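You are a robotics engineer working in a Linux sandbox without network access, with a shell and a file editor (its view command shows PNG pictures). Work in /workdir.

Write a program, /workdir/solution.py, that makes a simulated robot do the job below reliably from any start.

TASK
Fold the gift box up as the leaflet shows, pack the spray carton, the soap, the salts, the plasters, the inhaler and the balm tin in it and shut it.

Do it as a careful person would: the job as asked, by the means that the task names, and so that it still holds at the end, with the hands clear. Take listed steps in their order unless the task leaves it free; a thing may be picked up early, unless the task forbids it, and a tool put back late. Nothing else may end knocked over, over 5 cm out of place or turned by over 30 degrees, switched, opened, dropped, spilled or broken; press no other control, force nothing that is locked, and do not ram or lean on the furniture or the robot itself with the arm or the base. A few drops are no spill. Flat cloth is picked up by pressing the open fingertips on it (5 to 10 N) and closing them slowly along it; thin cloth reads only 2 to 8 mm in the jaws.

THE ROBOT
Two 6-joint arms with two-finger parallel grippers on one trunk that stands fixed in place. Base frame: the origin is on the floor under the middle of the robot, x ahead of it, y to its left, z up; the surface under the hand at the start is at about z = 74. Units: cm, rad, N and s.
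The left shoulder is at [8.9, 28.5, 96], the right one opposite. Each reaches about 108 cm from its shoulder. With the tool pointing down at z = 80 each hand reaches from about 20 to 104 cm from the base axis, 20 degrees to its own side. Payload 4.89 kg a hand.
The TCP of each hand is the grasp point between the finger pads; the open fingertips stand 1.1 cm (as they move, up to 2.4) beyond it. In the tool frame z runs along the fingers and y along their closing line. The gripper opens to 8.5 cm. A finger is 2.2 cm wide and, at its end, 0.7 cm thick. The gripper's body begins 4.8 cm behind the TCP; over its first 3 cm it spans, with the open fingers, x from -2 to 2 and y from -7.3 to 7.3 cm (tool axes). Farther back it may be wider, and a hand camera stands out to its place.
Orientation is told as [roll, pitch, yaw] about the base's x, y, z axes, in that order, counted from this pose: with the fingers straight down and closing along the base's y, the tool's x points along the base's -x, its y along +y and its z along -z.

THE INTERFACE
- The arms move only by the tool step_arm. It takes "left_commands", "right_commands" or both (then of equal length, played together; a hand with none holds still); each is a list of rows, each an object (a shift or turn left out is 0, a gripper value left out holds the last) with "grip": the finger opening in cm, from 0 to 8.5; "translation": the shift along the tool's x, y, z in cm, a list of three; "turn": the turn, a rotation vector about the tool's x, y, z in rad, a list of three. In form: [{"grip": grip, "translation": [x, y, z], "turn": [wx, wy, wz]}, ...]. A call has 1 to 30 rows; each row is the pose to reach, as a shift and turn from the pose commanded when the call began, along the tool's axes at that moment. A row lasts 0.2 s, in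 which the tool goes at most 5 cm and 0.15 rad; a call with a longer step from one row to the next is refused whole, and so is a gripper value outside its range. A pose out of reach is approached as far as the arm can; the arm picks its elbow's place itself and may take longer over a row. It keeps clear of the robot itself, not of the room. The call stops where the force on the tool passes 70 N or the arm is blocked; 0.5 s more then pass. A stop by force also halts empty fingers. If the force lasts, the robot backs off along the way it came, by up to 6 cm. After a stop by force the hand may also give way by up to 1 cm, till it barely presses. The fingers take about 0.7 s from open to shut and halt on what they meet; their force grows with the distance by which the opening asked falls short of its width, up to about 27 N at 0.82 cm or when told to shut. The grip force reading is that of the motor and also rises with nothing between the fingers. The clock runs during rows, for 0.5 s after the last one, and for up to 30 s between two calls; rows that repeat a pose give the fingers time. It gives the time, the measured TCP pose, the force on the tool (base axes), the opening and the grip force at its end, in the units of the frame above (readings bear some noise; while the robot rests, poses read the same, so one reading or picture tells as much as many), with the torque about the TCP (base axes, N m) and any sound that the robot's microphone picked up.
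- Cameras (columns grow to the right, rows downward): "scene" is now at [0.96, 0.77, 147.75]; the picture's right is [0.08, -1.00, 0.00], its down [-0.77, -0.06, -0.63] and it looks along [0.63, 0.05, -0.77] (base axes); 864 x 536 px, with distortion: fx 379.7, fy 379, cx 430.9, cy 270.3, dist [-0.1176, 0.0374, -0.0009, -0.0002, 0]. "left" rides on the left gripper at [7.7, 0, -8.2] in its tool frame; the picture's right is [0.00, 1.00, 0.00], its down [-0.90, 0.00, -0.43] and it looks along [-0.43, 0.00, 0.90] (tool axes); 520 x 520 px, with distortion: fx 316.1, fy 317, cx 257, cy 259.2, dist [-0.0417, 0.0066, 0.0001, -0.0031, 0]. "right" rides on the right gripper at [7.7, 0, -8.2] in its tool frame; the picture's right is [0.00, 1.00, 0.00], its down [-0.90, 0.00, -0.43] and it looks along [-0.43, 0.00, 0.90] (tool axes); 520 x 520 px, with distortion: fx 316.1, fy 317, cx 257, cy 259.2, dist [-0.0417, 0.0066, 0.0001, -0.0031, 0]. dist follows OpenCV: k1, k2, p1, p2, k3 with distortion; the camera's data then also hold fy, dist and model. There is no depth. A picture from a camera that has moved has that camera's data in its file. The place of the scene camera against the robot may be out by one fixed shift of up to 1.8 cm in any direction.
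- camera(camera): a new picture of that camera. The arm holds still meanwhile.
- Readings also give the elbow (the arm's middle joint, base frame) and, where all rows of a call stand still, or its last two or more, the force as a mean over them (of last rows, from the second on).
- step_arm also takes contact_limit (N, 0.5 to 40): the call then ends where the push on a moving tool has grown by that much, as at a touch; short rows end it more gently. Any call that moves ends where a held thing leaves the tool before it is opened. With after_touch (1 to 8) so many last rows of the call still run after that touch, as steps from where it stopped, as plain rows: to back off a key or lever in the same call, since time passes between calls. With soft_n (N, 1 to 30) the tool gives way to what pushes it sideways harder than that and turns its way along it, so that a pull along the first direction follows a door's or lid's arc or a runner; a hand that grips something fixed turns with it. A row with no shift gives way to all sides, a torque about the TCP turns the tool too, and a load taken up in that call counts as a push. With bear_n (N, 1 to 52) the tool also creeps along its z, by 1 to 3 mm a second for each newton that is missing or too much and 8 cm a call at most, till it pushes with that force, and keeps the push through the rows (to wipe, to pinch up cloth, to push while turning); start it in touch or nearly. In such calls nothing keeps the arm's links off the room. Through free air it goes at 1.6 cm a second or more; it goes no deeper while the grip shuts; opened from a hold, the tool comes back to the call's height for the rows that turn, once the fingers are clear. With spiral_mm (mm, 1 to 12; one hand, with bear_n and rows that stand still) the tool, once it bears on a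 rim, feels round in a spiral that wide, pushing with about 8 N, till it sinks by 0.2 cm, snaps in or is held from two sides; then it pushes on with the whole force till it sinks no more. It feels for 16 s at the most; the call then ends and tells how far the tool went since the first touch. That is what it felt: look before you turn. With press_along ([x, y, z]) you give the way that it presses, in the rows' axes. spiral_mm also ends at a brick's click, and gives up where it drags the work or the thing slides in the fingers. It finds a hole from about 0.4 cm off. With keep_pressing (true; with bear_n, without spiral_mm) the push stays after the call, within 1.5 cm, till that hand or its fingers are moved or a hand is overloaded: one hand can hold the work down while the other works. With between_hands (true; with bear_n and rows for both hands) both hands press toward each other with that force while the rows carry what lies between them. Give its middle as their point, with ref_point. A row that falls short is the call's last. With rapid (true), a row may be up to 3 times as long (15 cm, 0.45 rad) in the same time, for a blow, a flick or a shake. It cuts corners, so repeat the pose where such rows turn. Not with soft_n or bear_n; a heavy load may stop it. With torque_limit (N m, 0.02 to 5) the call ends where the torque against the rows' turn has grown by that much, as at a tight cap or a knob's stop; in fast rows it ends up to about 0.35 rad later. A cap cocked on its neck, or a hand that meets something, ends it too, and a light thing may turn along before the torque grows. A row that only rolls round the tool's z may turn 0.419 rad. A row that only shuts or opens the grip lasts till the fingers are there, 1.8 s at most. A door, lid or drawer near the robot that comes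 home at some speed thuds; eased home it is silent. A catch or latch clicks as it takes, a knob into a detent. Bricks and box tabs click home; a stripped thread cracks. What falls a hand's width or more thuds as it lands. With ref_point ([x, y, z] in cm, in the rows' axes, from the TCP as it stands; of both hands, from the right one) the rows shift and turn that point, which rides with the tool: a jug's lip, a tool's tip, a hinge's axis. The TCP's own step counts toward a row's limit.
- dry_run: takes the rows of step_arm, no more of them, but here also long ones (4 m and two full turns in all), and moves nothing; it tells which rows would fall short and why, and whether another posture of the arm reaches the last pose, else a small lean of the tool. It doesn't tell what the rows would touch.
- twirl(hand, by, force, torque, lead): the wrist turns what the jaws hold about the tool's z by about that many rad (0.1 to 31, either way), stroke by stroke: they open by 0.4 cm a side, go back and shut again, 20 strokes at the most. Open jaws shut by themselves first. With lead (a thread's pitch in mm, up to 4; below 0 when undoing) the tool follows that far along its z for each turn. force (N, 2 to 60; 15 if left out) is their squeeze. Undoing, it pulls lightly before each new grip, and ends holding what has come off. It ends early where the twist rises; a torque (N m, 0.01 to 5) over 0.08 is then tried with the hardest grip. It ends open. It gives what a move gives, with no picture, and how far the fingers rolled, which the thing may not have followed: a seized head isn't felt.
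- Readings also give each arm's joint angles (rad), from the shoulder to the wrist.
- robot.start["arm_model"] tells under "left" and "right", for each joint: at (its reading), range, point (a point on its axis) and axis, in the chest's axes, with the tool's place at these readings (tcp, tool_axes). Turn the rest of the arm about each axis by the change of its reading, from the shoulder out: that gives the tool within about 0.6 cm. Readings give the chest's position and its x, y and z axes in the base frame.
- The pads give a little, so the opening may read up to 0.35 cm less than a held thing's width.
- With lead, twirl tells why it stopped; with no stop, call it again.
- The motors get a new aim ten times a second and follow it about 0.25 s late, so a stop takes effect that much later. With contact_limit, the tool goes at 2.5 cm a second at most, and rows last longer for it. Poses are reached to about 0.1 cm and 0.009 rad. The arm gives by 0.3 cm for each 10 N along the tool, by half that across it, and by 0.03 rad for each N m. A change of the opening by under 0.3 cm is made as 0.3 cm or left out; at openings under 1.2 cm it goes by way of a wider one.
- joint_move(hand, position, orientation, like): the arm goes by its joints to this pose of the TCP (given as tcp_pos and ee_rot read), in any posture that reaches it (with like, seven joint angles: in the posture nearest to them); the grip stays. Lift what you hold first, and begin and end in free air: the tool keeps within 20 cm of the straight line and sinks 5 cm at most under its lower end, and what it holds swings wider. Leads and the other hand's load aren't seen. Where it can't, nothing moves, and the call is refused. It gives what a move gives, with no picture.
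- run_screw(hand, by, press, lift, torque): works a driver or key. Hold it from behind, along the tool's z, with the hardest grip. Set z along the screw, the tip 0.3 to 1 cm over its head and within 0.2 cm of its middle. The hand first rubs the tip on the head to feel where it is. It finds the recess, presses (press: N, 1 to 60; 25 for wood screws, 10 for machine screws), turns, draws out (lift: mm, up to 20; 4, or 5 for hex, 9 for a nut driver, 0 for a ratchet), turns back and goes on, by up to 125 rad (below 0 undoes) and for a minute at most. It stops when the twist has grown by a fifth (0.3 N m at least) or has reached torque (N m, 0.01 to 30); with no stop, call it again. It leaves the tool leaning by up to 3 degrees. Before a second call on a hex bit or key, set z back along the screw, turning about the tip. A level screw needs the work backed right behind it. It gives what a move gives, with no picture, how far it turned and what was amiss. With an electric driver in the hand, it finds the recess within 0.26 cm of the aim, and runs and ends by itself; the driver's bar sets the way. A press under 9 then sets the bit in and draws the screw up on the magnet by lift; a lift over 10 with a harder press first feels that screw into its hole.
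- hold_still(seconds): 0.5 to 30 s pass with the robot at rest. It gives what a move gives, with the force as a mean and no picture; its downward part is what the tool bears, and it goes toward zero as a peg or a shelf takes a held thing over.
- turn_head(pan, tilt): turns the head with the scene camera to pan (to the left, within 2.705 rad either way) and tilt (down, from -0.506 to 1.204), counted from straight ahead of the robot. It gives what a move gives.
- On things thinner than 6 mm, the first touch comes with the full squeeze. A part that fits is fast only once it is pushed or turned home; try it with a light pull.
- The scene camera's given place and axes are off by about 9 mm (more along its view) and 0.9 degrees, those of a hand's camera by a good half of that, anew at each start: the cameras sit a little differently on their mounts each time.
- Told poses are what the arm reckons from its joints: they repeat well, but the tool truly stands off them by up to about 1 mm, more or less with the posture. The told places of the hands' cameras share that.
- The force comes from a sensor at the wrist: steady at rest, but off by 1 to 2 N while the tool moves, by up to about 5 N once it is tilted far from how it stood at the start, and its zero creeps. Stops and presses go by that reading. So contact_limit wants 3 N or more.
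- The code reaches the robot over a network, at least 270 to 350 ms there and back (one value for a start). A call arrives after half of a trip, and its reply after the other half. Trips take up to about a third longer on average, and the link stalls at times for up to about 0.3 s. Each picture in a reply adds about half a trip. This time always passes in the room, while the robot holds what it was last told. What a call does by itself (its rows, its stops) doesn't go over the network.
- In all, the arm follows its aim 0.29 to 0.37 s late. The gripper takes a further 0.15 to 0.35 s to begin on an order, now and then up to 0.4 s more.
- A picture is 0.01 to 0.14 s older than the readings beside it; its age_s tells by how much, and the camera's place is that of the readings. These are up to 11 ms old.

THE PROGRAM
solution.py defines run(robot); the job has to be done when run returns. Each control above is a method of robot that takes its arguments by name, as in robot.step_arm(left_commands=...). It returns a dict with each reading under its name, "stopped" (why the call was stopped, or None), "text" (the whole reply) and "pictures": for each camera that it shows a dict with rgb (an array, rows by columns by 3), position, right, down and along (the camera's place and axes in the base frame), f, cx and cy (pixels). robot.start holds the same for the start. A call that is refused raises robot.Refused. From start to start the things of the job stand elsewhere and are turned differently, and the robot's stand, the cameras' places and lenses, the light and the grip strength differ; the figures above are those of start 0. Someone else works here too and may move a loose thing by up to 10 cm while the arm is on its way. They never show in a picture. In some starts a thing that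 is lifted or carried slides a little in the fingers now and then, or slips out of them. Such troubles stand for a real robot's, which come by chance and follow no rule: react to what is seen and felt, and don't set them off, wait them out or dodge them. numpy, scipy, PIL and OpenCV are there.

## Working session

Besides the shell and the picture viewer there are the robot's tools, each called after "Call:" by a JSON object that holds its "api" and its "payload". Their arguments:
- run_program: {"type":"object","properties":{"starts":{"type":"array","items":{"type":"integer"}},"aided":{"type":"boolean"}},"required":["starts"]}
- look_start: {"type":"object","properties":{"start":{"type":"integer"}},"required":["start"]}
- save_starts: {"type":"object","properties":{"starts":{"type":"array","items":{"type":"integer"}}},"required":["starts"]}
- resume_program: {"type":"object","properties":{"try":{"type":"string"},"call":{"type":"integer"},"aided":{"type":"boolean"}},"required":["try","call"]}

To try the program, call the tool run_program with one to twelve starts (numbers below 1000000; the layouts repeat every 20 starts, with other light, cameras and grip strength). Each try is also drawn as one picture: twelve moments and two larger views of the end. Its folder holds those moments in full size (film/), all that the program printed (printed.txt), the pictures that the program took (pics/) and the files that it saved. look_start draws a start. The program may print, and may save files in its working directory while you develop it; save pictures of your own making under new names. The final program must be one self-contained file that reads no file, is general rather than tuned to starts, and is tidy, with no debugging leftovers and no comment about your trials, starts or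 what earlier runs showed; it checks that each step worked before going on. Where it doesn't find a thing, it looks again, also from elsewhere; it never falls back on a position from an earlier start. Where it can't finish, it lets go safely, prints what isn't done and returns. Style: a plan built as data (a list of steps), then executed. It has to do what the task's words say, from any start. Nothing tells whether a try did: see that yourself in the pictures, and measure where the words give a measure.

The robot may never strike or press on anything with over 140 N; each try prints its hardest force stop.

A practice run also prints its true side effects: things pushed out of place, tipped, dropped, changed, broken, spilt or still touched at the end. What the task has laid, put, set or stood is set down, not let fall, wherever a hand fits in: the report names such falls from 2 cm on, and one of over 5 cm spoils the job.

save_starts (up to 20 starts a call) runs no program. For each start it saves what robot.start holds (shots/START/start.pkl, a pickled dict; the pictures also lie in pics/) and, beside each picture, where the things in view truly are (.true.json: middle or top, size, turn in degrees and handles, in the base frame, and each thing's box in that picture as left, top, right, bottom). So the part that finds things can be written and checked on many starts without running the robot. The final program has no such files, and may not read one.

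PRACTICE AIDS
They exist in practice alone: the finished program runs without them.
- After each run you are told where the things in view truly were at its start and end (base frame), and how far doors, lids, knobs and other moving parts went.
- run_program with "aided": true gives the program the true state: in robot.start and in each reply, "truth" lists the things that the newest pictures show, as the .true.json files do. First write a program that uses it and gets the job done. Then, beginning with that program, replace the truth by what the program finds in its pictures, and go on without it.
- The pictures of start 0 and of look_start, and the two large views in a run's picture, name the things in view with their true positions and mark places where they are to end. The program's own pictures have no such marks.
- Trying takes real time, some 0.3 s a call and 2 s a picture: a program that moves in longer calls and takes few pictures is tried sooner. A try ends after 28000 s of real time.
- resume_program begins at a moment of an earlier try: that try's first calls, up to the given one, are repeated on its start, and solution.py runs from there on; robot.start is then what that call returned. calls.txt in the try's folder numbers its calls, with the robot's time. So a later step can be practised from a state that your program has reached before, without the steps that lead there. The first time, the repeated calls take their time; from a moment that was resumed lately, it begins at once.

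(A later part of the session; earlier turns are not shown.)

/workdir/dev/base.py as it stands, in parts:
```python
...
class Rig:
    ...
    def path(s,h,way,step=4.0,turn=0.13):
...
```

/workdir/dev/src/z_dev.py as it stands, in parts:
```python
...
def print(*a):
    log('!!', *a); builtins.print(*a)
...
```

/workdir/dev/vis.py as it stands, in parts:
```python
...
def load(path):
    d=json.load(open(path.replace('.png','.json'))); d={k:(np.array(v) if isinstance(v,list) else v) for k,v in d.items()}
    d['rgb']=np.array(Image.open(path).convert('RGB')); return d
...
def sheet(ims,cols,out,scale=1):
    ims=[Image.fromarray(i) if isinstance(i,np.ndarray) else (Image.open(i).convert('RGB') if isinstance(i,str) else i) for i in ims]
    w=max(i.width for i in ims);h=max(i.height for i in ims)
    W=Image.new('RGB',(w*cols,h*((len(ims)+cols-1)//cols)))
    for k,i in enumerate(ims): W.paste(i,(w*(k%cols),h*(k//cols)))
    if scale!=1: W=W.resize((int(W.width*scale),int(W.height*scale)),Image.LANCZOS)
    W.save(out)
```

Call:
{"api": "run_program", "payload": {"starts": [30,31,32,33,34,38], "aided": true}}

```text
start 30: the program ran to its end; ended at 1001 s after 415 calls; force stops 0; side effects: none; picture: runs/082_start30/film.png
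truly, at the start (base frame, cm): gift box middle [65.1, -3.0, 74.1], turned 160.0 degrees; spray carton middle [54.5, 18.3, 75.6], turned 144.0 degrees; gift box inside top [65.1, -3.2, 74.3], turned 160.0 degrees; soap middle [81.3, 21.4, 75.0], turned -155.0 degrees; salts middle [76.1, -47.1, 75.1], turned -135.0 degrees; plasters middle [58.2, -36.8, 74.8], turned 178.0 degrees; inhaler middle [68.8, -44.5, 75.1], turned 74.0 degrees; balm tin middle [70.0, 30.0, 74.9], turned -25.0 degrees; gift box lid flap middle [55.6, -28.5, 74.1], turned to 0.0 degrees (shut 90.0, open 0.0); gift box left lid wing middle [68.8, -24.6, 74.1], turned to 0.0 degrees (shut 90.0, open 0.0); gift box lid middle [58.6, -20.5, 74.1], turned to 0.0 degrees (shut 90.0, open 0.0); gift box right front ear middle [57.2, 10.3, 74.1], turned to -0.0 degrees (shut 90.0, open 0.0); gift box left back ear middle [73.1, -16.2, 74.1], turned to 0.0 degrees (shut 90.0, open 0.0); gift box right lid wing middle [48.2, -16.9, 74.1], turned to 0.0 degrees (shut 90.0, open 0.0); purple sample bottle middle [66.6, -59.0, 77.5], turned -78.0 degrees; gift box back wall middle [61.8, -12.0, 74.1], turned to -0.0 degrees (shut 90.0, open 0.0)
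truly, at the end (base frame, cm): gift box middle [64.3, -3.1, 74.1], turned 160.0 degrees; gift box inside top [64.2, -3.2, 74.3], turned 160.0 degrees; yellow sample bottle middle [55.6, -60.0, 77.5], turned -105.0 degrees; purple sample bottle middle [66.6, -59.0, 77.5], turned -78.0 degrees; wooden tray middle [65.0, 51.8, 75.5], turned -90.0 degrees; gift box wall top middle [66.6, 3.4, 79.0], turned to 81.1 degrees (shut 90.0, open 0.0); gift box back wall middle [61.8, -9.9, 76.6], turned to 87.6 degrees (shut 90.0, open 0.0); gift box front wall middle [66.7, 3.7, 76.6], turned to 89.5 degrees (shut 90.0, open 0.0); gift box inner wall middle [66.5, 3.0, 76.7], turned to 98.2 degrees (shut 90.0, open 0.0); gift box lid flap middle [66.3, 2.6, 76.3], turned to 84.1 degrees (shut 90.0, open 0.0); red sample bottle middle [60.6, -67.0, 77.5], turned -87.0 degrees; gift box right back ear middle [55.4, -7.1, 76.6], turned to 89.7 degrees (shut 90.0, open 0.0); gift box right side middle [55.2, 0.2, 76.6], turned to 89.7 degrees (shut 90.0, open 0.0); gift box right lid wing middle [55.7, -0.5, 76.8], turned to 98.3 degrees (shut 90.0, open 0.0); box leaflet middle [90.7, -21.9, 87.3], turned -91.0 degrees; gift box lid middle [64.1, -3.7, 78.6], turned to 95.2 degrees (shut 90.0, open 0.0)
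truly, parts that move: gift box lid flap turns from 90 (shut) to 0 (open) degrees: 0 at the start, 0 to 99.3 on the way, 84.1 at the end; gift box left lid wing turns from 90 (shut) to 0 (open) degrees: 0 at the start, 0 to 171.3 on the way, 99.7 at the end; gift box lid turns from 90 (shut) to 0 (open) degrees: 0 at the start, -0.2 to 95.2 on the way, 95.2 at the end; gift box right front ear turns from 90 (shut) to 0 (open) degrees: -0 at the start, -15.2 to 142.9 on the way, 89.6 at the end; gift box left back ear turns from 90 (shut) to 0 (open) degrees: 0 at the start, -20.7 to 145.7 on the way, 89.7 at the end; gift box right lid wing turns from 90 (shut) to 0 (open) degrees: 0 at the start, 0 to 168.9 on the way, 98.3 at the end; gift box back wall turns from 90 (shut) to 0 (open) degrees: -0 at the start, -0.2 to 87.7 on the way, 87.6 at the end; gift box front wall turns from 90 (shut) to 0 (open) degrees: -0 at the start, -0 to 91.7 on the way, 89.5 at the end

start 31: the program ran to its end; ended at 1018 s after 416 calls; force stops 0; side effects: none; picture: runs/082_start31/film.png
truly, at the start (base frame, cm): gift box middle [51.2, -14.5, 74.1], turned 151.0 degrees; spray carton middle [59.4, 13.1, 75.6], turned 10.0 degrees; gift box inside top [51.1, -14.6, 74.3], turned 151.0 degrees; soap middle [46.2, 24.3, 75.0], turned 158.0 degrees; salts middle [57.1, -49.2, 75.1], turned 83.0 degrees; plasters middle [48.2, -53.5, 74.8], turned -82.0 degrees; inhaler middle [66.1, -35.7, 75.1], turned 77.0 degrees; balm tin middle [37.6, 5.6, 74.9], turned -97.0 degrees; gift box inner wall middle [58.5, -1.4, 74.1], turned to -0.0 degrees (shut 90.0, open 0.0); gift box wall top middle [57.2, -3.7, 74.1], turned to -0.0 degrees (shut 90.0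, open 0.0); purple sample bottle middle [51.6, -64.0, 77.5], turned -78.0 degrees; gift box right front ear middle [45.4, -0.1, 74.1], turned to -0.0 degrees (shut 90.0, open 0.0); gift box front wall middle [55.9, -6.1, 74.1], turned to -0.0 degrees (shut 90.0, open 0.0); yellow sample bottle middle [40.6, -65.0, 77.5], turned -105.0 degrees; box leaflet middle [79.5, -0.5, 87.3], turned -90.0 degrees; gift box left lid wing middle [51.6, -36.4, 74.1], turned to 0.0 degrees (shut 90.0, open 0.0)
truly, at the end (base frame, cm): gift box middle [51.7, -14.8, 74.1], turned 152.0 degrees; gift box inside top [51.6, -14.9, 74.3], turned 152.0 degrees; purple sample bottle middle [51.6, -64.0, 77.5], turned -78.0 degrees; yellow sample bottle middle [40.6, -65.0, 77.5], turned -105.0 degrees; red sample bottle middle [45.6, -72.0, 77.5], turned -87.0 degrees; green sample bottle middle [57.6, -73.0, 77.5], turned -96.0 degrees; gift box wall top middle [54.9, -8.7, 79.0], turned to 80.9 degrees (shut 90.0, open 0.0); gift box back wall middle [48.2, -21.2, 76.6], turned to 87.6 degrees (shut 90.0, open 0.0); gift box front wall middle [55.1, -8.4, 76.6], turned to 89.5 degrees (shut 90.0, open 0.0); gift box right side middle [43.2, -10.2, 76.6], turned to 89.7 degrees (shut 90.0, open 0.0); gift box inner wall middle [54.8, -9.1, 76.7], turned to 98.1 degrees (shut 90.0, open 0.0); gift box right lid wing middle [43.6, -11.0, 76.8], turned to 99.4 degrees (shut 90.0, open 0.0); wooden tray middle [50.0, 46.8, 75.5], turned -90.0 degrees; gift box lid flap middle [54.5, -9.5, 76.3], turned to 84.4 degrees (shut 90.0, open 0.0); blue sample bottle middle [39.6, -79.0, 77.5], turned -69.0 degrees; gift box left lid wing middle [59.3, -19.4, 76.8], turned to 99.7 degrees (shut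 90.0, open 0.0)
truly, parts that move: gift box inner wall turns from 90 (shut) to 0 (open) degrees: -0 at the start, -0.1 to 109.7 on the way, 98.1 at the end; gift box wall top turns from 90 (shut) to 0 (open) degrees: -0 at the start, -0.4 to 97.9 on the way, 80.9 at the end; gift box right front ear turns from 90 (shut) to 0 (open) degrees: -0 at the start, -21.3 to 145.7 on the way, 89.6 at the end; gift box front wall turns from 90 (shut) to 0 (open) degrees: -0 at the start, -0 to 90.7 on the way, 89.5 at the end; gift box left lid wing turns from 90 (shut) to 0 (open) degrees: 0 at the start, 0 to 172 on the way, 99.7 at the end; gift box lid turns from 90 (shut) to 0 (open) degrees: -0 at the start, -0.3 to 95.2 on the way, 95.2 at the end; gift box lid flap turns from 90 (shut) to 0 (open) degrees: 0 at the start, 0 to 98.7 on the way, 84.4 at the end; gift box right lid wing turns from 90 (shut) to 0 (open) degrees: 0 at the start, 0 to 171.2 on the way, 99.4 at the end

start 32: the program ran to its end; ended at 1014 s after 420 calls; force stops 0; side effects: none; picture: runs/082_start32/film.png
truly, at the start (base frame, cm): gift box middle [56.9, 8.3, 74.1], turned -173.0 degrees; spray carton middle [46.9, 38.0, 75.6], turned 54.0 degrees; gift box inside top [57.0, 8.1, 74.3], turned -173.0 degrees; soap middle [76.5, 34.7, 75.0], turned 174.0 degrees; salts middle [42.3, -12.4, 75.1], turned 100.0 degrees; plasters middle [57.3, -29.3, 74.8], turned 3.0 degrees; inhaler middle [69.9, -29.7, 75.1], turned -111.0 degrees; balm tin middle [58.9, 34.0, 74.9], turned 100.0 degrees; gift box lid middle [59.1, -10.2, 74.1], turned to -0.0 degrees (shut 90.0, open 0.0); gift box lid flap middle [60.2, -18.7, 74.1], turned to 0.0 degrees (shut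 90.0, open 0.0); gift box inner wall middle [55.2, 23.2, 74.1], turned to -0.0 degrees (shut 90.0, open 0.0); gift box wall top middle [55.5, 20.5, 74.1], turned to -0.0 degrees (shut 90.0, open 0.0); gift box right lid wing middle [48.2, -11.8, 74.1], turned to 0.0 degrees (shut 90.0, open 0.0); gift box left front ear middle [67.7, 19.4, 74.1], turned to -0.0 degrees (shut 90.0, open 0.0); gift box back wall middle [58.1, -1.2, 74.1], turned to -0.0 degrees (shut 90.0, open 0.0); gift box left lid wing middle [70.1, -9.2, 74.1], turned to 0.0 degrees (shut 90.0, open 0.0)
truly, at the end (base frame, cm): gift box middle [57.6, 8.1, 74.1], turned -172.0 degrees; gift box inside top [57.6, 7.9, 74.3], turned -172.0 degrees; yellow sample bottle middle [50.6, -50.0, 77.5], turned -105.0 degrees; wooden tray middle [60.0, 61.8, 75.5], turned -90.0 degrees; purple sample bottle middle [61.6, -49.0, 77.5], turned -78.0 degrees; gift box wall top middle [56.7, 14.9, 79.0], turned to 81.1 degrees (shut 90.0, open 0.0); gift box right back ear middle [51.6, 0.4, 76.6], turned to 89.7 degrees (shut 90.0, open 0.0); gift box front wall middle [56.6, 15.2, 76.6], turned to 89.5 degrees (shut 90.0, open 0.0); gift box back wall middle [58.6, 0.9, 76.6], turned to 87.6 degrees (shut 90.0, open 0.0); gift box inner wall middle [56.7, 14.5, 76.7], turned to 98.0 degrees (shut 90.0, open 0.0); gift box right front ear middle [50.0, 14.0, 76.6], turned to 89.6 degrees (shut 90.0, open 0.0); gift box lid flap middle [56.8, 14.1, 76.3], turned to 84.4 degrees (shut 90.0, open 0.0); red sample bottle middle [55.6, -57.0, 77.5], turned -87.0 degrees; gift box right lid wing middle [48.8, 6.4, 76.8], turned to 98.7 degrees (shut 90.0, open 0.0); gift box lid middle [57.7, 7.4, 78.6], turned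 to 95.2 degrees (shut 90.0, open 0.0); gift box right side middle [48.0, 6.8, 76.6], turned to 89.7 degrees (shut 90.0, open 0.0)
truly, parts that move: gift box lid turns from 90 (shut) to 0 (open) degrees: -0 at the start, -0.2 to 95.2 on the way, 95.2 at the end; gift box lid flap turns from 90 (shut) to 0 (open) degrees: 0 at the start, 0 to 99.2 on the way, 84.4 at the end; gift box inner wall turns from 90 (shut) to 0 (open) degrees: -0 at the start, -0.2 to 110 on the way, 98 at the end; gift box wall top turns from 90 (shut) to 0 (open) degrees: -0 at the start, -0.5 to 98.4 on the way, 81.1 at the end; gift box right lid wing turns from 90 (shut) to 0 (open) degrees: 0 at the start, 0 to 169.6 on the way, 98.7 at the end; gift box left front ear turns from 90 (shut) to 0 (open) degrees: -0 at the start, -22.9 to 145.1 on the way, 89.6 at the end; gift box back wall turns from 90 (shut) to 0 (open) degrees: -0 at the start, -0.2 to 87.7 on the way, 87.6 at the end; gift box left lid wing turns from 90 (shut) to 0 (open) degrees: 0 at the start, 0 to 171.7 on the way, 99.9 at the end

start 33: the program ran to its end; ended at 996 s after 405 calls; force stops 0; side effects: none; picture: runs/082_start33/film.png
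truly, at the start (base frame, cm): gift box middle [59.9, -2.7, 74.1], turned 15.0 degrees; spray carton middle [73.8, 37.7, 75.6], turned 119.0 degrees; gift box inside top [59.9, -2.5, 74.3], turned 15.0 degrees; soap middle [85.3, 33.6, 75.0], turned 48.0 degrees; salts middle [61.2, -31.3, 75.1], turned -95.0 degrees; plasters middle [81.9, -28.3, 74.8], turned 45.0 degrees; inhaler middle [49.6, -31.0, 75.1], turned -116.0 degrees; balm tin middle [61.2, 32.1, 74.9], turned -145.0 degrees; gift box inner wall middle [63.9, -17.2, 74.1], turned to 0.0 degrees (shut 90.0, open 0.0); purple sample bottle middle [61.6, -49.0, 77.5], turned -78.0 degrees; gift box wall top middle [63.2, -14.6, 74.1], turned to -0.0 degrees (shut 90.0, open 0.0); gift box front wall middle [62.5, -11.9, 74.1], turned to -0.0 degrees (shut 90.0, open 0.0); gift box left front ear middle [50.9, -15.3, 74.1], turned to -0.0 degrees (shut 90.0, open 0.0); gift box right lid wing middle [65.5, 18.5, 74.1], turned to 0.0 degrees (shut 90.0, open 0.0); yellow sample bottle middle [50.6, -50.0, 77.5], turned -105.0 degrees; gift box lid flap middle [52.7, 23.5, 74.1], turned to 0.0 degrees (shut 90.0, open 0.0)
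truly, at the end (base frame, cm): gift box middle [60.5, -2.7, 74.1], turned 15.0 degrees; spray carton middle [57.8, 0.5, 75.9], turned -165.0 degrees; gift box inside top [60.5, -2.5, 74.3], turned 15.0 degrees; soap middle [59.6, -3.3, 75.3], turned 15.0 degrees; salts middle [64.2, 1.5, 75.4], turned -75.0 degrees; plasters middle [65.6, -2.9, 75.1], turned 14.0 degrees; inhaler middle [59.2, -7.2, 75.4], turned 15.0 degrees; balm tin middle [54.7, -4.6, 75.2], turned -130.0 degrees; yellow sample bottle middle [50.6, -50.0, 77.5], turned -105.0 degrees; purple sample bottle middle [61.6, -49.0, 77.5], turned -78.0 degrees; red sample bottle middle [55.6, -57.0, 77.5], turned -87.0 degrees; green sample bottle middle [67.6, -58.0, 77.5], turned -96.0 degrees; gift box left front ear middle [55.7, -11.0, 76.6], turned to 89.6 degrees (shut 90.0, open 0.0); gift box wall top middle [62.2, -9.3, 79.0], turned to 80.9 degrees (shut 90.0, open 0.0); gift box back wall middle [58.7, 4.4, 76.6], turned to 87.6 degrees (shut 90.0, open 0.0); blue sample bottle middle [49.6, -64.0, 77.5], turned -69.0 degrees
truly, parts that move: gift box inner wall turns from 90 (shut) to 0 (open) degrees: 0 at the start, 0 to 109.5 on the way, 98.2 at the end; gift box wall top turns from 90 (shut) to 0 (open) degrees: -0 at the start, -0.3 to 97.8 on the way, 80.9 at the end; gift box front wall turns from 90 (shut) to 0 (open) degrees: -0 at the start, -0 to 91.8 on the way, 89.5 at the end; gift box left front ear turns from 90 (shut) to 0 (open) degrees: -0 at the start, -13.6 to 143.9 on the way, 89.6 at the end; gift box right lid wing turns from 90 (shut) to 0 (open) degrees: 0 at the start, 0 to 172 on the way, 100.2 at the end; gift box lid flap turns from 90 (shut) to 0 (open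) degrees: 0 at the start, 0 to 100.7 on the way, 84.4 at the end; gift box lid turns from 90 (shut) to 0 (open) degrees: 0 at the start, -0.2 to 95.2 on the way, 95.2 at the end; gift box left lid wing turns from 90 (shut) to 0 (open) degrees: 0 at the start, 0 to 168.1 on the way, 97.7 at the end

start 34: the program ran to its end; ended at 1049 s after 435 calls; force stops 0; side effects: none; picture: runs/082_start34/film.png
truly, at the start (base frame, cm): gift box middle [47.4, -7.6, 74.1], turned -169.0 degrees; spray carton middle [42.0, 22.5, 75.6], turned -38.0 degrees; gift box inside top [47.4, -7.7, 74.3], turned -169.0 degrees; soap middle [62.7, 23.9, 75.0], turned -180.0 degrees; salts middle [62.2, -43.6, 75.1], turned -131.0 degrees; plasters middle [69.7, -37.3, 74.8], turned -59.0 degrees; inhaler middle [37.2, -39.6, 75.1], turned -100.0 degrees; balm tin middle [39.5, 30.9, 74.9], turned 22.0 degrees; gift box inner wall middle [44.4, 7.1, 74.1], turned to -0.0 degrees (shut 90.0, open 0.0); gift box left front ear middle [57.2, 4.4, 74.1], turned to -0.0 degrees (shut 90.0, open 0.0); gift box wall top middle [44.9, 4.5, 74.1], turned to -0.0 degrees (shut 90.0, open 0.0); gift box lid flap middle [52.8, -34.3, 74.1], turned to 0.0 degrees (shut 90.0, open 0.0); gift box front wall middle [45.5, 1.8, 74.1], turned to -0.0 degrees (shut 90.0, open 0.0); purple sample bottle middle [51.6, -59.0, 77.5], turned -78.0 degrees; gift box left lid wing middle [61.9, -23.9, 74.1], turned to 0.0 degrees (shut 90.0, open 0.0); gift box lid middle [51.1, -25.8, 74.1], turned to -0.0 degrees (shut 90.0, open 0.0)
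truly, at the end (base frame, cm): gift box middle [46.1, -7.6, 74.1], turned -168.0 degrees; gift box inside top [46.1, -7.7, 74.3], turned -168.0 degrees; yellow sample bottle middle [40.6, -60.0, 77.5], turned -105.0 degrees; purple sample bottle middle [51.6, -59.0, 77.5], turned -78.0 degrees; gift box wall top middle [44.6, -0.9, 79.0], turned to 81.3 degrees (shut 90.0, open 0.0); red sample bottle middle [45.6, -67.0, 77.5], turned -87.0 degrees; gift box right back ear middle [40.8, -15.7, 76.6], turned to 89.6 degrees (shut 90.0, open 0.0); gift box front wall middle [44.6, -0.5, 76.6], turned to 89.5 degrees (shut 90.0, open 0.0); gift box inner wall middle [44.7, -1.2, 76.7], turned to 97.8 degrees (shut 90.0, open 0.0); gift box back wall middle [47.7, -14.7, 76.6], turned to 87.6 degrees (shut 90.0, open 0.0); gift box lid flap middle [44.8, -1.7, 76.3], turned to 84.4 degrees (shut 90.0, open 0.0); wooden tray middle [50.0, 51.8, 75.5], turned -90.0 degrees; green sample bottle middle [57.6, -68.0, 77.5], turned -96.0 degrees; gift box right lid wing middle [37.5, -10.0, 76.8], turned to 99.1 degrees (shut 90.0, open 0.0); gift box right side middle [36.7, -9.6, 76.6], turned to 89.7 degrees (shut 90.0, open 0.0); blue sample bottle middle [39.6, -74.0, 77.5], turned -69.0 degrees
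truly, parts that move: gift box inner wall turns from 90 (shut) to 0 (open) degrees: -0 at the start, -0.1 to 109 on the way, 97.8 at the end; gift box left front ear turns from 90 (shut) to 0 (open) degrees: -0 at the start, -19.6 to 144.8 on the way, 89.6 at the end; gift box wall top turns from 90 (shut) to 0 (open) degrees: -0 at the start, -0.3 to 97.6 on the way, 81.3 at the end; gift box lid flap turns from 90 (shut) to 0 (open) degrees: 0 at the start, 0 to 101.1 on the way, 84.4 at the end; gift box front wall turns from 90 (shut) to 0 (open) degrees: -0 at the start, -0 to 90.7 on the way, 89.5 at the end; gift box left lid wing turns from 90 (shut) to 0 (open) degrees: 0 at the start, 0 to 170.4 on the way, 99 at the end; gift box lid turns from 90 (shut) to 0 (open) degrees: -0 at the start, -0.2 to 95.3 on the way, 95.2 at the end; gift box back wall turns from 90 (shut) to 0 (open) degrees: -0 at the start, -0.2 to 87.6 on the way, 87.6 at the end
pack the salts: it has slipped out of the fingers

start 38: the program ran to its end; ended at 1004 s after 415 calls; force stops 0; side effects: none; picture: runs/082_start38/film.png
truly, at the start (base frame, cm): gift box middle [67.2, 1.6, 74.1], turned -175.0 degrees; spray carton middle [66.2, 28.3, 75.6], turned -95.0 degrees; gift box inside top [67.2, 1.4, 74.3], turned -175.0 degrees; soap middle [75.7, 25.1, 75.0], turned -99.0 degrees; salts middle [90.9, -30.3, 75.1], turned 168.0 degrees; plasters middle [72.1, -46.8, 74.8], turned 132.0 degrees; inhaler middle [56.4, -41.3, 75.1], turned -106.0 degrees; balm tin middle [88.1, 33.1, 74.9], turned -128.0 degrees; gift box right lid wing middle [57.7, -18.2, 74.1], turned to 0.0 degrees (shut 90.0, open 0.0); gift box inner wall middle [65.9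, 16.5, 74.1], turned to -0.0 degrees (shut 90.0, open 0.0); gift box lid flap middle [69.4, -25.5, 74.1], turned to 0.0 degrees (shut 90.0, open 0.0); gift box wall top middle [66.2, 13.9, 74.1], turned to -0.0 degrees (shut 90.0, open 0.0); gift box lid middle [68.7, -17.0, 74.1], turned to -0.0 degrees (shut 90.0, open 0.0); gift box front wall middle [66.4, 11.1, 74.1], turned to -0.0 degrees (shut 90.0, open 0.0); gift box right back ear middle [55.9, -8.9, 74.1], turned to 0.0 degrees (shut 90.0, open 0.0); gift box right front ear middle [54.4, 10.3, 74.1], turned to -0.0 degrees (shut 90.0, open 0.0)
truly, at the end (base frame, cm): gift box middle [67.9, 1.7, 74.1], turned -175.0 degrees; gift box inside top [67.9, 1.6, 74.3], turned -175.0 degrees; yellow sample bottle middle [60.6, -55.0, 77.5], turned -105.0 degrees; purple sample bottle middle [71.6, -54.0, 77.5], turned -78.0 degrees; wooden tray middle [70.0, 56.8, 75.5], turned -90.0 degrees; gift box wall top middle [67.2, 8.5, 79.0], turned to 81.3 degrees (shut 90.0, open 0.0); gift box right back ear middle [61.6, -5.7, 76.6], turned to 89.7 degrees (shut 90.0, open 0.0); gift box front wall middle [67.2, 8.9, 76.6], turned to 89.5 degrees (shut 90.0, open 0.0); gift box back wall middle [68.6, -5.5, 76.6], turned to 87.6 degrees (shut 90.0, open 0.0); gift box inner wall middle [67.3, 8.2, 76.7], turned to 97.9 degrees (shut 90.0, open 0.0); gift box lid flap middle [67.3, 7.7, 76.3], turned to 84.3 degrees (shut 90.0, open 0.0); red sample bottle middle [65.6, -62.0, 77.5], turned -87.0 degrees; gift box lid middle [67.9, 1.0, 78.6], turned to 95.2 degrees (shut 90.0, open 0.0); gift box right lid wing middle [59.0, 0.4, 76.8], turned to 97.8 degrees (shut 90.0, open 0.0); gift box right side middle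 [58.3, 0.8, 76.6], turned to 89.7 degrees (shut 90.0, open 0.0); green sample bottle middle [77.6, -63.0, 77.5], turned -96.0 degrees
truly, parts that move: gift box right lid wing turns from 90 (shut) to 0 (open) degrees: 0 at the start, 0 to 168 on the way, 97.8 at the end; gift box inner wall turns from 90 (shut) to 0 (open) degrees: -0 at the start, -0 to 109.7 on the way, 97.9 at the end; gift box lid flap turns from 90 (shut) to 0 (open) degrees: 0 at the start, 0 to 100.7 on the way, 84.3 at the end; gift box wall top turns from 90 (shut) to 0 (open) degrees: -0 at the start, -0.3 to 98.3 on the way, 81.3 at the end; gift box lid turns from 90 (shut) to 0 (open) degrees: -0 at the start, -0.2 to 95.2 on the way, 95.2 at the end; gift box front wall turns from 90 (shut) to 0 (open) degrees: -0 at the start, -0 to 91.5 on the way, 89.5 at the end; gift box right back ear turns from 90 (shut) to 0 (open) degrees: 0 at the start, -17.9 to 148.9 on the way, 89.7 at the end; gift box right front ear turns from 90 (shut) to 0 (open) degrees: -0 at the start, -17.9 to 143.6 on the way, 89.6 at the end
pack the soap: the fingers have not closed on the middle of the soap
```

```bash
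cd /workdir/dev; ./sm 6
```

```text
== 082_start30
  table 73.99 err -0.02 -0.03 0.2  
  angles 84 86 87 88 87 88 85 83 50 sq4 101 99 53 38 4@5.2 89 91 72 | last 24@389
== 082_start31
  table 73.97 err 0.04 0.01 0.2  [-
  15@223 dry right hand would fall short: row 1 (row 1: the arm would meet the robot's body; short by 6.0 cm and 0.14 rad; 
  16@247 dry right hand would fall short: row 1 (row 1: the arm would meet the robot's body; short by 4.4 cm and 0.105 rad; 
  angles 85 87 87 86 89 89 86 86 51 sq6 sq5 101 101 51 39 6@5.2 89 91 86 | last 24@390
== 082_start32
  table 73.99 err -0.09 0.07 -0.0  
  angles 85 86 85 87 88 88 86 85 50 sq6 101 100 52 39 8@5.2 89 91 72 | last 24@394
== 082_start33
  table 73.97 err -0.03 -0.07 -0.4 
  angles 83 85 87 88 89 87 85 84 51 sq4 101 99 53 38 10@5.2 89 91 72 | last 24@378
== 082_start34
  table 73.98 err 0.04 -0.13 -0.2  
  22@362 stop 372 stopped in row 10 (right hand): the held thing left the tool; the commanded pose is now the measured one 
  22@362 !! pack the salts: it has slipped out of the fingers 
  angles 87 85 88 87 87 88 85 87 49 sq6 sq3 100 101 56 39 11@5.2 89 90 73 | last 24@409
== 082_start38
  table 73.98 err -0.21 -0.05 0.1  
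  18@277 !! pack the soap: the fingers have not closed on the middle of the soap 
  angles 85 86 87 88 87 86 86 85 50 sq6 100 99 52 37 6@5.2 88 91 86 | last 24@389
```

```bash
cd /workdir; ls dev | head -80; ls start0/pics; python3 - <<'E'
import cv2,glob
im=cv2.imread('/workdir/start0/pics/000_scene.png'); print(im.shape)
E
```

```text
base.py
col.py
crops.py
exp.py
fold.py
layout.py
layout2.py
lg
lk
ls_
mk
mkat
off.py
outl.py
plan.py
sm
src
src_bak10
src_bak6
src_bak7
src_bak8
src_bak9
t1.py
t_a.py
t_b.py
t_case.py
t_col.py
t_conf.py
t_dr.py
t_drag.py
t_false.py
t_find.py
t_fp.py
t_in.py
t_inbox.py
t_items.py
t_leaf.py
t_map.py
t_mask.py
t_meet.py
t_moved.py
t_pos.py
t_reach.py
t_rel.py
t_roll.py
t_room.py
t_seat.py
t_slip.py
t_soap.py
t_soap2.py
t_spr.py
t_sv.py
t_tin.py
t_track.py
t_way.py
t_white.py
truepose.json
vis.py
000_left.json
000_left.png
000_right.json
000_right.png
000_scene.json
000_scene.png
(536, 864, 3)
```

```bash
cd /workdir; python3 - <<'E'
import cv2,glob
im=cv2.imread('/workdir/start0/pics/000_scene.png'); cv2.imwrite('/tmp/a.png',im)
E
ls runs | head -12; ls /tmp/*.png | head -30
```

```text
002_start0
003_start0
004_start0
005_start0
006_start0
007_start0
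008_start0
009_start0
010_start0
011_start0
012_start0
013_start0
/tmp/a.png
/tmp/b.png
/tmp/m0.png
/tmp/m1.png
/tmp/m2.png
/tmp/m3.png
/tmp/mos.png
```

View /workdir/start0/pics/000_scene.png

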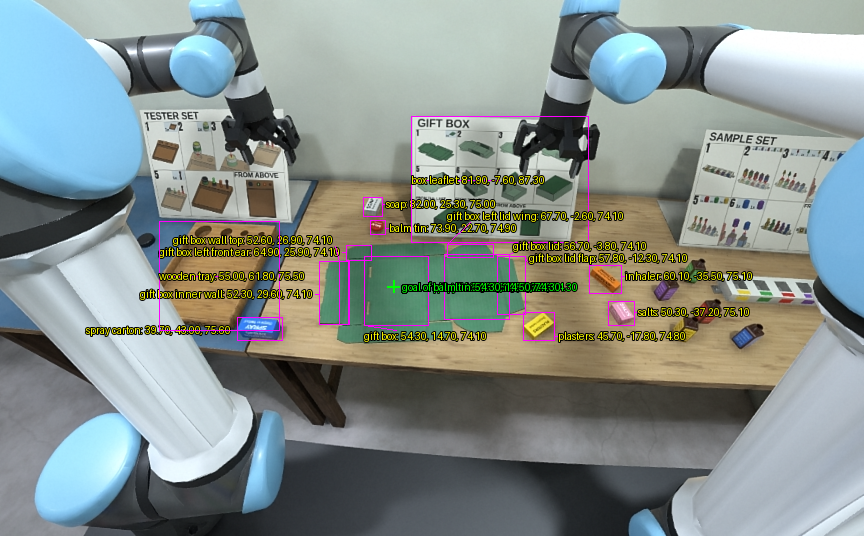

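```bash
cd /workdir; ls runs/002_start0/pics runs/003_start0/pics runs/003_start0 | head -50
```

```text
runs/002_start0/pics:
000_left.json
000_left.png
000_right.json
000_right.png
000_scene.json
000_scene.png
003_right.json
003_right.png
006_right.json
006_right.png
008_right.json
008_right.png
010_right.json
010_right.png
013_right.json
013_right.png
015_right.json
015_right.png
018_right.json
018_right.png
020_right.json
020_right.png
022_right.json
022_right.png

runs/003_start0:
calls.txt
film
film.png
pics
printed.txt
solution.py

runs/003_start0/pics:
000_left.json
000_left.png
000_right.json
000_right.png
000_scene.json
000_scene.png
003_right.json
003_right.png
006_right.json
006_right.png
008_right.json
008_right.png
010_right.json
010_right.png
013_right.json
```

```bash
cd /workdir/dev; python3 - <<'E'
from vis import sheet
import cv2,glob
fs=sorted(glob.glob('/workdir/runs/003_start0/pics/0[0-9][0-9]_right.png'))[1:]
ims=[cv2.cvtColor(cv2.imread(f),cv2.COLOR_BGR2RGB) for f in fs]; print(fs)
sheet(ims,4,'/tmp/a.png',0.6)
E
```

```text
['/workdir/runs/003_start0/pics/003_right.png', '/workdir/runs/003_start0/pics/006_right.png', '/workdir/runs/003_start0/pics/008_right.png', '/workdir/runs/003_start0/pics/010_right.png', '/workdir/runs/003_start0/pics/013_right.png', '/workdir/runs/003_start0/pics/015_right.png', '/workdir/runs/003_start0/pics/019_right.png', '/workdir/runs/003_start0/pics/021_right.png', '/workdir/runs/003_start0/pics/023_right.png', '/workdir/runs/003_start0/pics/026_right.png', '/workdir/runs/003_start0/pics/028_right.png', '/workdir/runs/003_start0/pics/030_right.png', '/workdir/runs/003_start0/pics/033_right.png', '/workdir/runs/003_start0/pics/035_right.png', '/workdir/runs/003_start0/pics/043_right.png', '/workdir/runs/003_start0/pics/045_right.png',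 '/workdir/runs/003_start0/pics/048_right.png', '/workdir/runs/003_start0/pics/053_right.png', '/workdir/runs/003_start0/pics/056_right.png', '/workdir/runs/003_start0/pics/058_right.png']
```

View /tmp/a.png

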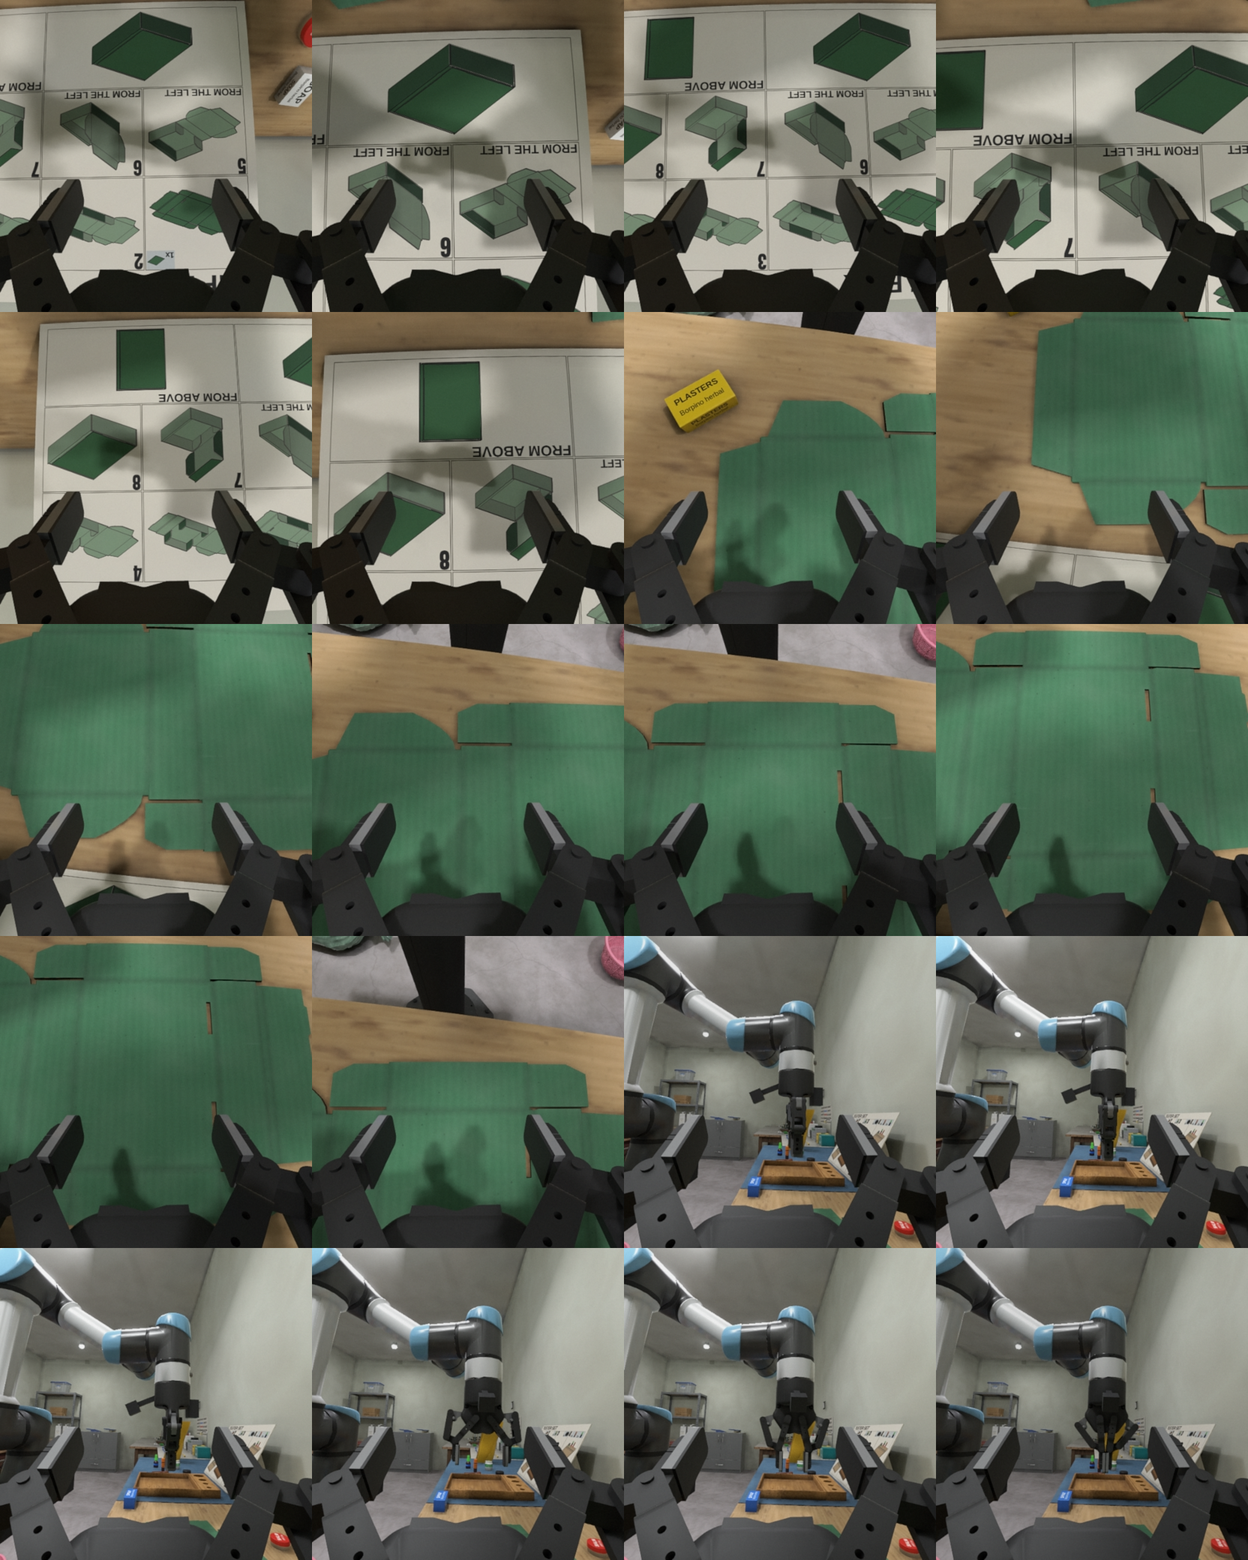

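```bash
cd /workdir/dev; cp -r src src_bak11; cat layout2.py
```

```text
import numpy as np,sys
rng=np.random.default_rng(int(sys.argv[1])); HIGH=int(sys.argv[2])
N=['spray','soap','salts','plasters','inhaler','balm']
S=np.array([(8.2,3.3),(5.5,3.6),(4.5,3.2),(6,3.4),(7.2,2.2),(3.7,3.7)])/2
LO=np.array([-8.2,-5.15]);HI=np.array([8.2,5.45])
def gap(c1,h1,c2,h2): return (abs(c1-c2)-h1-h2).max(-1)
def ev(C,O,G,K):
    H=np.where(O[...,None],S[:,::-1],S); C=np.clip(C,LO+H,HI-H)
    ax=np.eye(2)[G]  # closing axis
    w=(H*ax).sum(-1,keepdims=True)
    FH=ax*(w+1.65)+(1-ax)*1.1
    kn=np.full((6,1),2.65); kx=np.full((6,1),1.6)
    kn[0]=1.9
    KH=ax*(w+kn)+(1-ax)*kx
    gi=gap(C[:,:,None],H[:,:,None],C[:,None],H[:,None])+np.eye(6)*9
    gf=gap(C[:,:,None],FH[:,:,None],C[:,None],H[:,None]); gf=np.where(K[:,:,None]>K[:,None],gf,9)
    if HIGH: gf[:,0]=9
    gw=np.minimum(9.45-abs(C[...,0])-KH[...,0],C[...,1]-KH[...,1]+6.35)
    ge=gap(np.stack([abs(C[...,0]),C[...,1]],-1),KH,np.array([7.1,6.8]),np.array([2.8,0.3]))
    allg=np.concatenate([gi.reshape(len(C),-1),gf.reshape(len(C),-1),gw,ge],1)
    sc=-np.log(np.exp(-allg*8).sum(1))/8-5*(w[:,0,0]>4)
    return sc,allg.min(1),C
P=3000
C=rng.uniform(LO,HI,(P,6,2));O=rng.integers(0,2,(P,6));G=rng.integers(0,2,(P,6));K=np.tile(np.arange(6.),(P,1))
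sc,m,C=ev(C,O,G,K); T=3500
for it in range(T):
    t=0.15*(1-it/T)**2+0.002
    C2=C+rng.normal(0,1,C.shape)*rng.choice([0.05,0.2,0.8,5],(P,1,1))*(rng.random((P,6,1))<0.3)
    O2=O^(rng.random(O.shape)<0.04);G2=G^(rng.random(O.shape)<0.05);K2=K
    s2,m2,C2=ev(C2,O2,G2,K2); a=s2-sc>t*np.log(rng.random(P))
    C[a],O[a],G[a],K[a],sc[a],m[a]=C2[a],O2[a],G2[a],K2[a],s2[a],m2[a]
    if it%500==499:
        o=np.argsort(sc); b,g=o[:P//4],o[-P//4:]; C[b],O[b],G[b],K[b],sc[b],m[b]=C[g],O[g],G[g],K[g],sc[g],m[g]
seen=set()
for p in np.argsort(-sc):
    key=(tuple(O[p][:5]),tuple(G[p]))
    if key in seen: continue
    seen.add(key); print('%.2f %.2f'%(sc[p],m[p]),'; '.join('%s(%.1f,%.1f)%s g%s'%(N[i],*C[p,i],'UV'[O[p,i]],'UV'[G[p,i]]) for i in np.argsort(K[p])))
    if len(seen)>=5: break
```

```bash
cd /workdir/dev; nproc; (time python3 layout2.py 1 0) 2>&1 | head -8 & python3 layout2.py 2 0 & python3 layout2.py 3 0; wait; cat layout.py | head -30 | grep -n "HIGH\|LO=\|K2"
```

```text
2
0.12 0.34 spray(-4.1,-0.5)U gV; soap(-3.0,3.6)U gU; salts(6.2,1.3)V gV; plasters(2.3,2.5)V gV; inhaler(-2.8,-4.1)U gU; balm(4.6,-3.3)V gU
0.01 0.15 spray(-4.1,-2.5)U gV; soap(3.7,2.7)V gU; salts(3.8,-2.9)V gU; plasters(-4.7,2.5)V gU; inhaler(7.1,0.1)V gV; balm(-0.6,3.6)U gV
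-0.01 0.27 spray(-4.1,0.1)U gV; soap(4.7,2.7)V gU; salts(-3.3,-3.6)U gU; plasters(-3.3,3.8)U gU; inhaler(1.4,1.8)V gV; balm(4.7,-3.3)V gU
-0.01 0.20 spray(2.9,1.4)V gU; soap(-5.4,-0.5)U gV; salts(-0.7,-0.1)V gV; plasters(6.5,-0.1)V gV; inhaler(-2.9,-4.1)U gU; balm(-4.6,3.6)U gU
-0.02 0.20 spray(-5.5,1.4)V gU; soap(-1.6,2.7)V gV; salts(6.5,1.3)V gV; plasters(2.3,2.3)V gV; inhaler(-2.8,-4.1)U gU; balm(4.6,-3.3)U gU
0.12 0.31 spray(-4.1,-0.5)U gV; soap(-3.0,3.7)U gU; salts(6.6,1.3)V gV; plasters(2.2,2.5)V gV; inhaler(-2.8,-4.0)U gU; balm(4.6,-3.3)U gU
0.03 0.25 spray(-4.1,0.4)U gV; soap(-3.3,-3.4)U gU; salts(-4.2,3.9)U gU; plasters(6.5,-0.3)V gV; inhaler(2.2,4.3)U gV; balm(2.4,-1.2)U gV
0.01 0.17 spray(4.1,-2.6)U gV; soap(-3.7,2.7)V gU; salts(-3.8,-2.9)V gU; plasters(4.6,2.5)V gU; inhaler(-7.1,0.1)V gV; balm(0.5,3.5)V gV
0.00 0.20 spray(2.3,1.4)V gU; soap(6.3,0.5)V gV; salts(-5.9,1.5)U gV; plasters(-1.5,2.3)V gV; inhaler(2.8,-4.1)U gU; balm(-4.6,-3.1)V gU
0.00 0.20 spray(-5.5,1.4)V gU; soap(2.6,2.6)V gU; salts(6.6,1.2)V gV; plasters(-1.5,2.3)V gV; inhaler(-2.9,-4.0)U gU; balm(4.6,-3.3)U gU

real	2m0.792s
user	1m11.539s
0.12 0.35 spray(4.1,-0.5)U gV; soap(3.0,3.7)U gU; salts(-6.5,1.2)V gV; plasters(-2.2,2.4)V gV; inhaler(2.8,-4.1)U gU; balm(-4.6,-3.3)U gU
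-0.00 0.20 spray(5.5,1.4)V gU; soap(-2.5,2.6)V gU; salts(-6.5,1.2)V gV; plasters(1.5,1.5)V gV; inhaler(2.8,-4.1)U gU; balm(-4.6,-3.3)V gU
-0.00 0.17 spray(4.1,-2.5)U gV; soap(-3.8,-2.4)V gU; salts(-3.6,3.2)V gU; plasters(4.6,2.5)V gU; inhaler(-7.1,0.1)V gV; balm(0.3,3.5)V gV
-0.00 0.20 spray(2.6,1.4)V gU; soap(-1.4,2.7)V gV; salts(-5.9,1.4)U gV; plasters(6.5,0.5)V gV; inhaler(2.9,-4.1)U gU; balm(-4.6,-3.1)V gU
-0.00 0.17 spray(-3.9,-0.6)U gV; soap(-3.6,3.6)U gU; salts(2.0,3.9)U gV; plasters(6.5,0.1)V gV; inhaler(-3.0,-4.1)U gU; balm(2.7,-1.6)V gV
2:rng=np.random.default_rng(int(sys.argv[1])); HIGH=int(sys.argv[2])
5:LO=np.array([-8.2,-5.15]);HI=np.array([8.2,5.45])
17:    if HIGH: gf[:,0]=9
29:    O2=O^(rng.random(O.shape)<0.04);G2=G^(rng.random(O.shape)<0.05);K2=np.where(rng.random(O.shape)<0.07,rng.random(O.shape),K)
30:    s2,m2,C2=ev(C2,O2,G2,K2); a=s2-sc>t*np.log(rng.random(P))
```

```bash
cd /workdir/dev; python3 - <<'E'
import json
j=json.load(open('/workdir/shots/0/pics/000_scene.true.json')) if __import__('os').path.exists('/workdir/shots/0/pics/000_scene.true.json') else None
import glob
if j is None: j=json.load(open(glob.glob('/workdir/shots/0/**/*scene*.true.json',recursive=True)[0]))
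j=j if isinstance(j,list) else j.get('things',j)
for t in j:
    if t['name'] in ('gift box','gift box inside','soap','balm tin','gift box lid') or 'goal' in t['name']: print(t)
E
```

```text
{'name': 'gift box', 'centre': [54.3, 14.7, 74.1], 'size': [19.3, 14.3, 0.3], 'yaw': -172.0, 'tilt': 0, 'foot_top_z': [74.0, 74.3], 'box': [364, 256, 428, 325]}
{'name': 'gift box inside', 'top': [54.3, 14.5, 74.3], 'size': [16.6, 10.6], 'yaw': -172.0}
{'name': 'soap', 'centre': [82.0, 25.3, 75.0], 'size': [5.5, 3.6, 2.0], 'yaw': -8.0, 'tilt': 0, 'foot_top_z': [74.0, 76.0], 'box': [363, 197, 382, 216]}
{'name': 'balm tin', 'centre': [73.9, 22.7, 74.9], 'size': [3.7, 3.7, 1.8], 'yaw': 73.0, 'tilt': 0, 'foot_top_z': [74.0, 75.8], 'box': [370, 220, 385, 234]}
{'name': 'gift box lid', 'centre': [56.7, -3.8, 74.1], 'moves': 'turns', 'axis': [-0.99, -0.13, 0.0], 'pivot': [55.8, 2.8, 74.1], 'now': 0.0, 'shut_open': [90.0, 0.0], 'box': [444, 254, 509, 319]}
```

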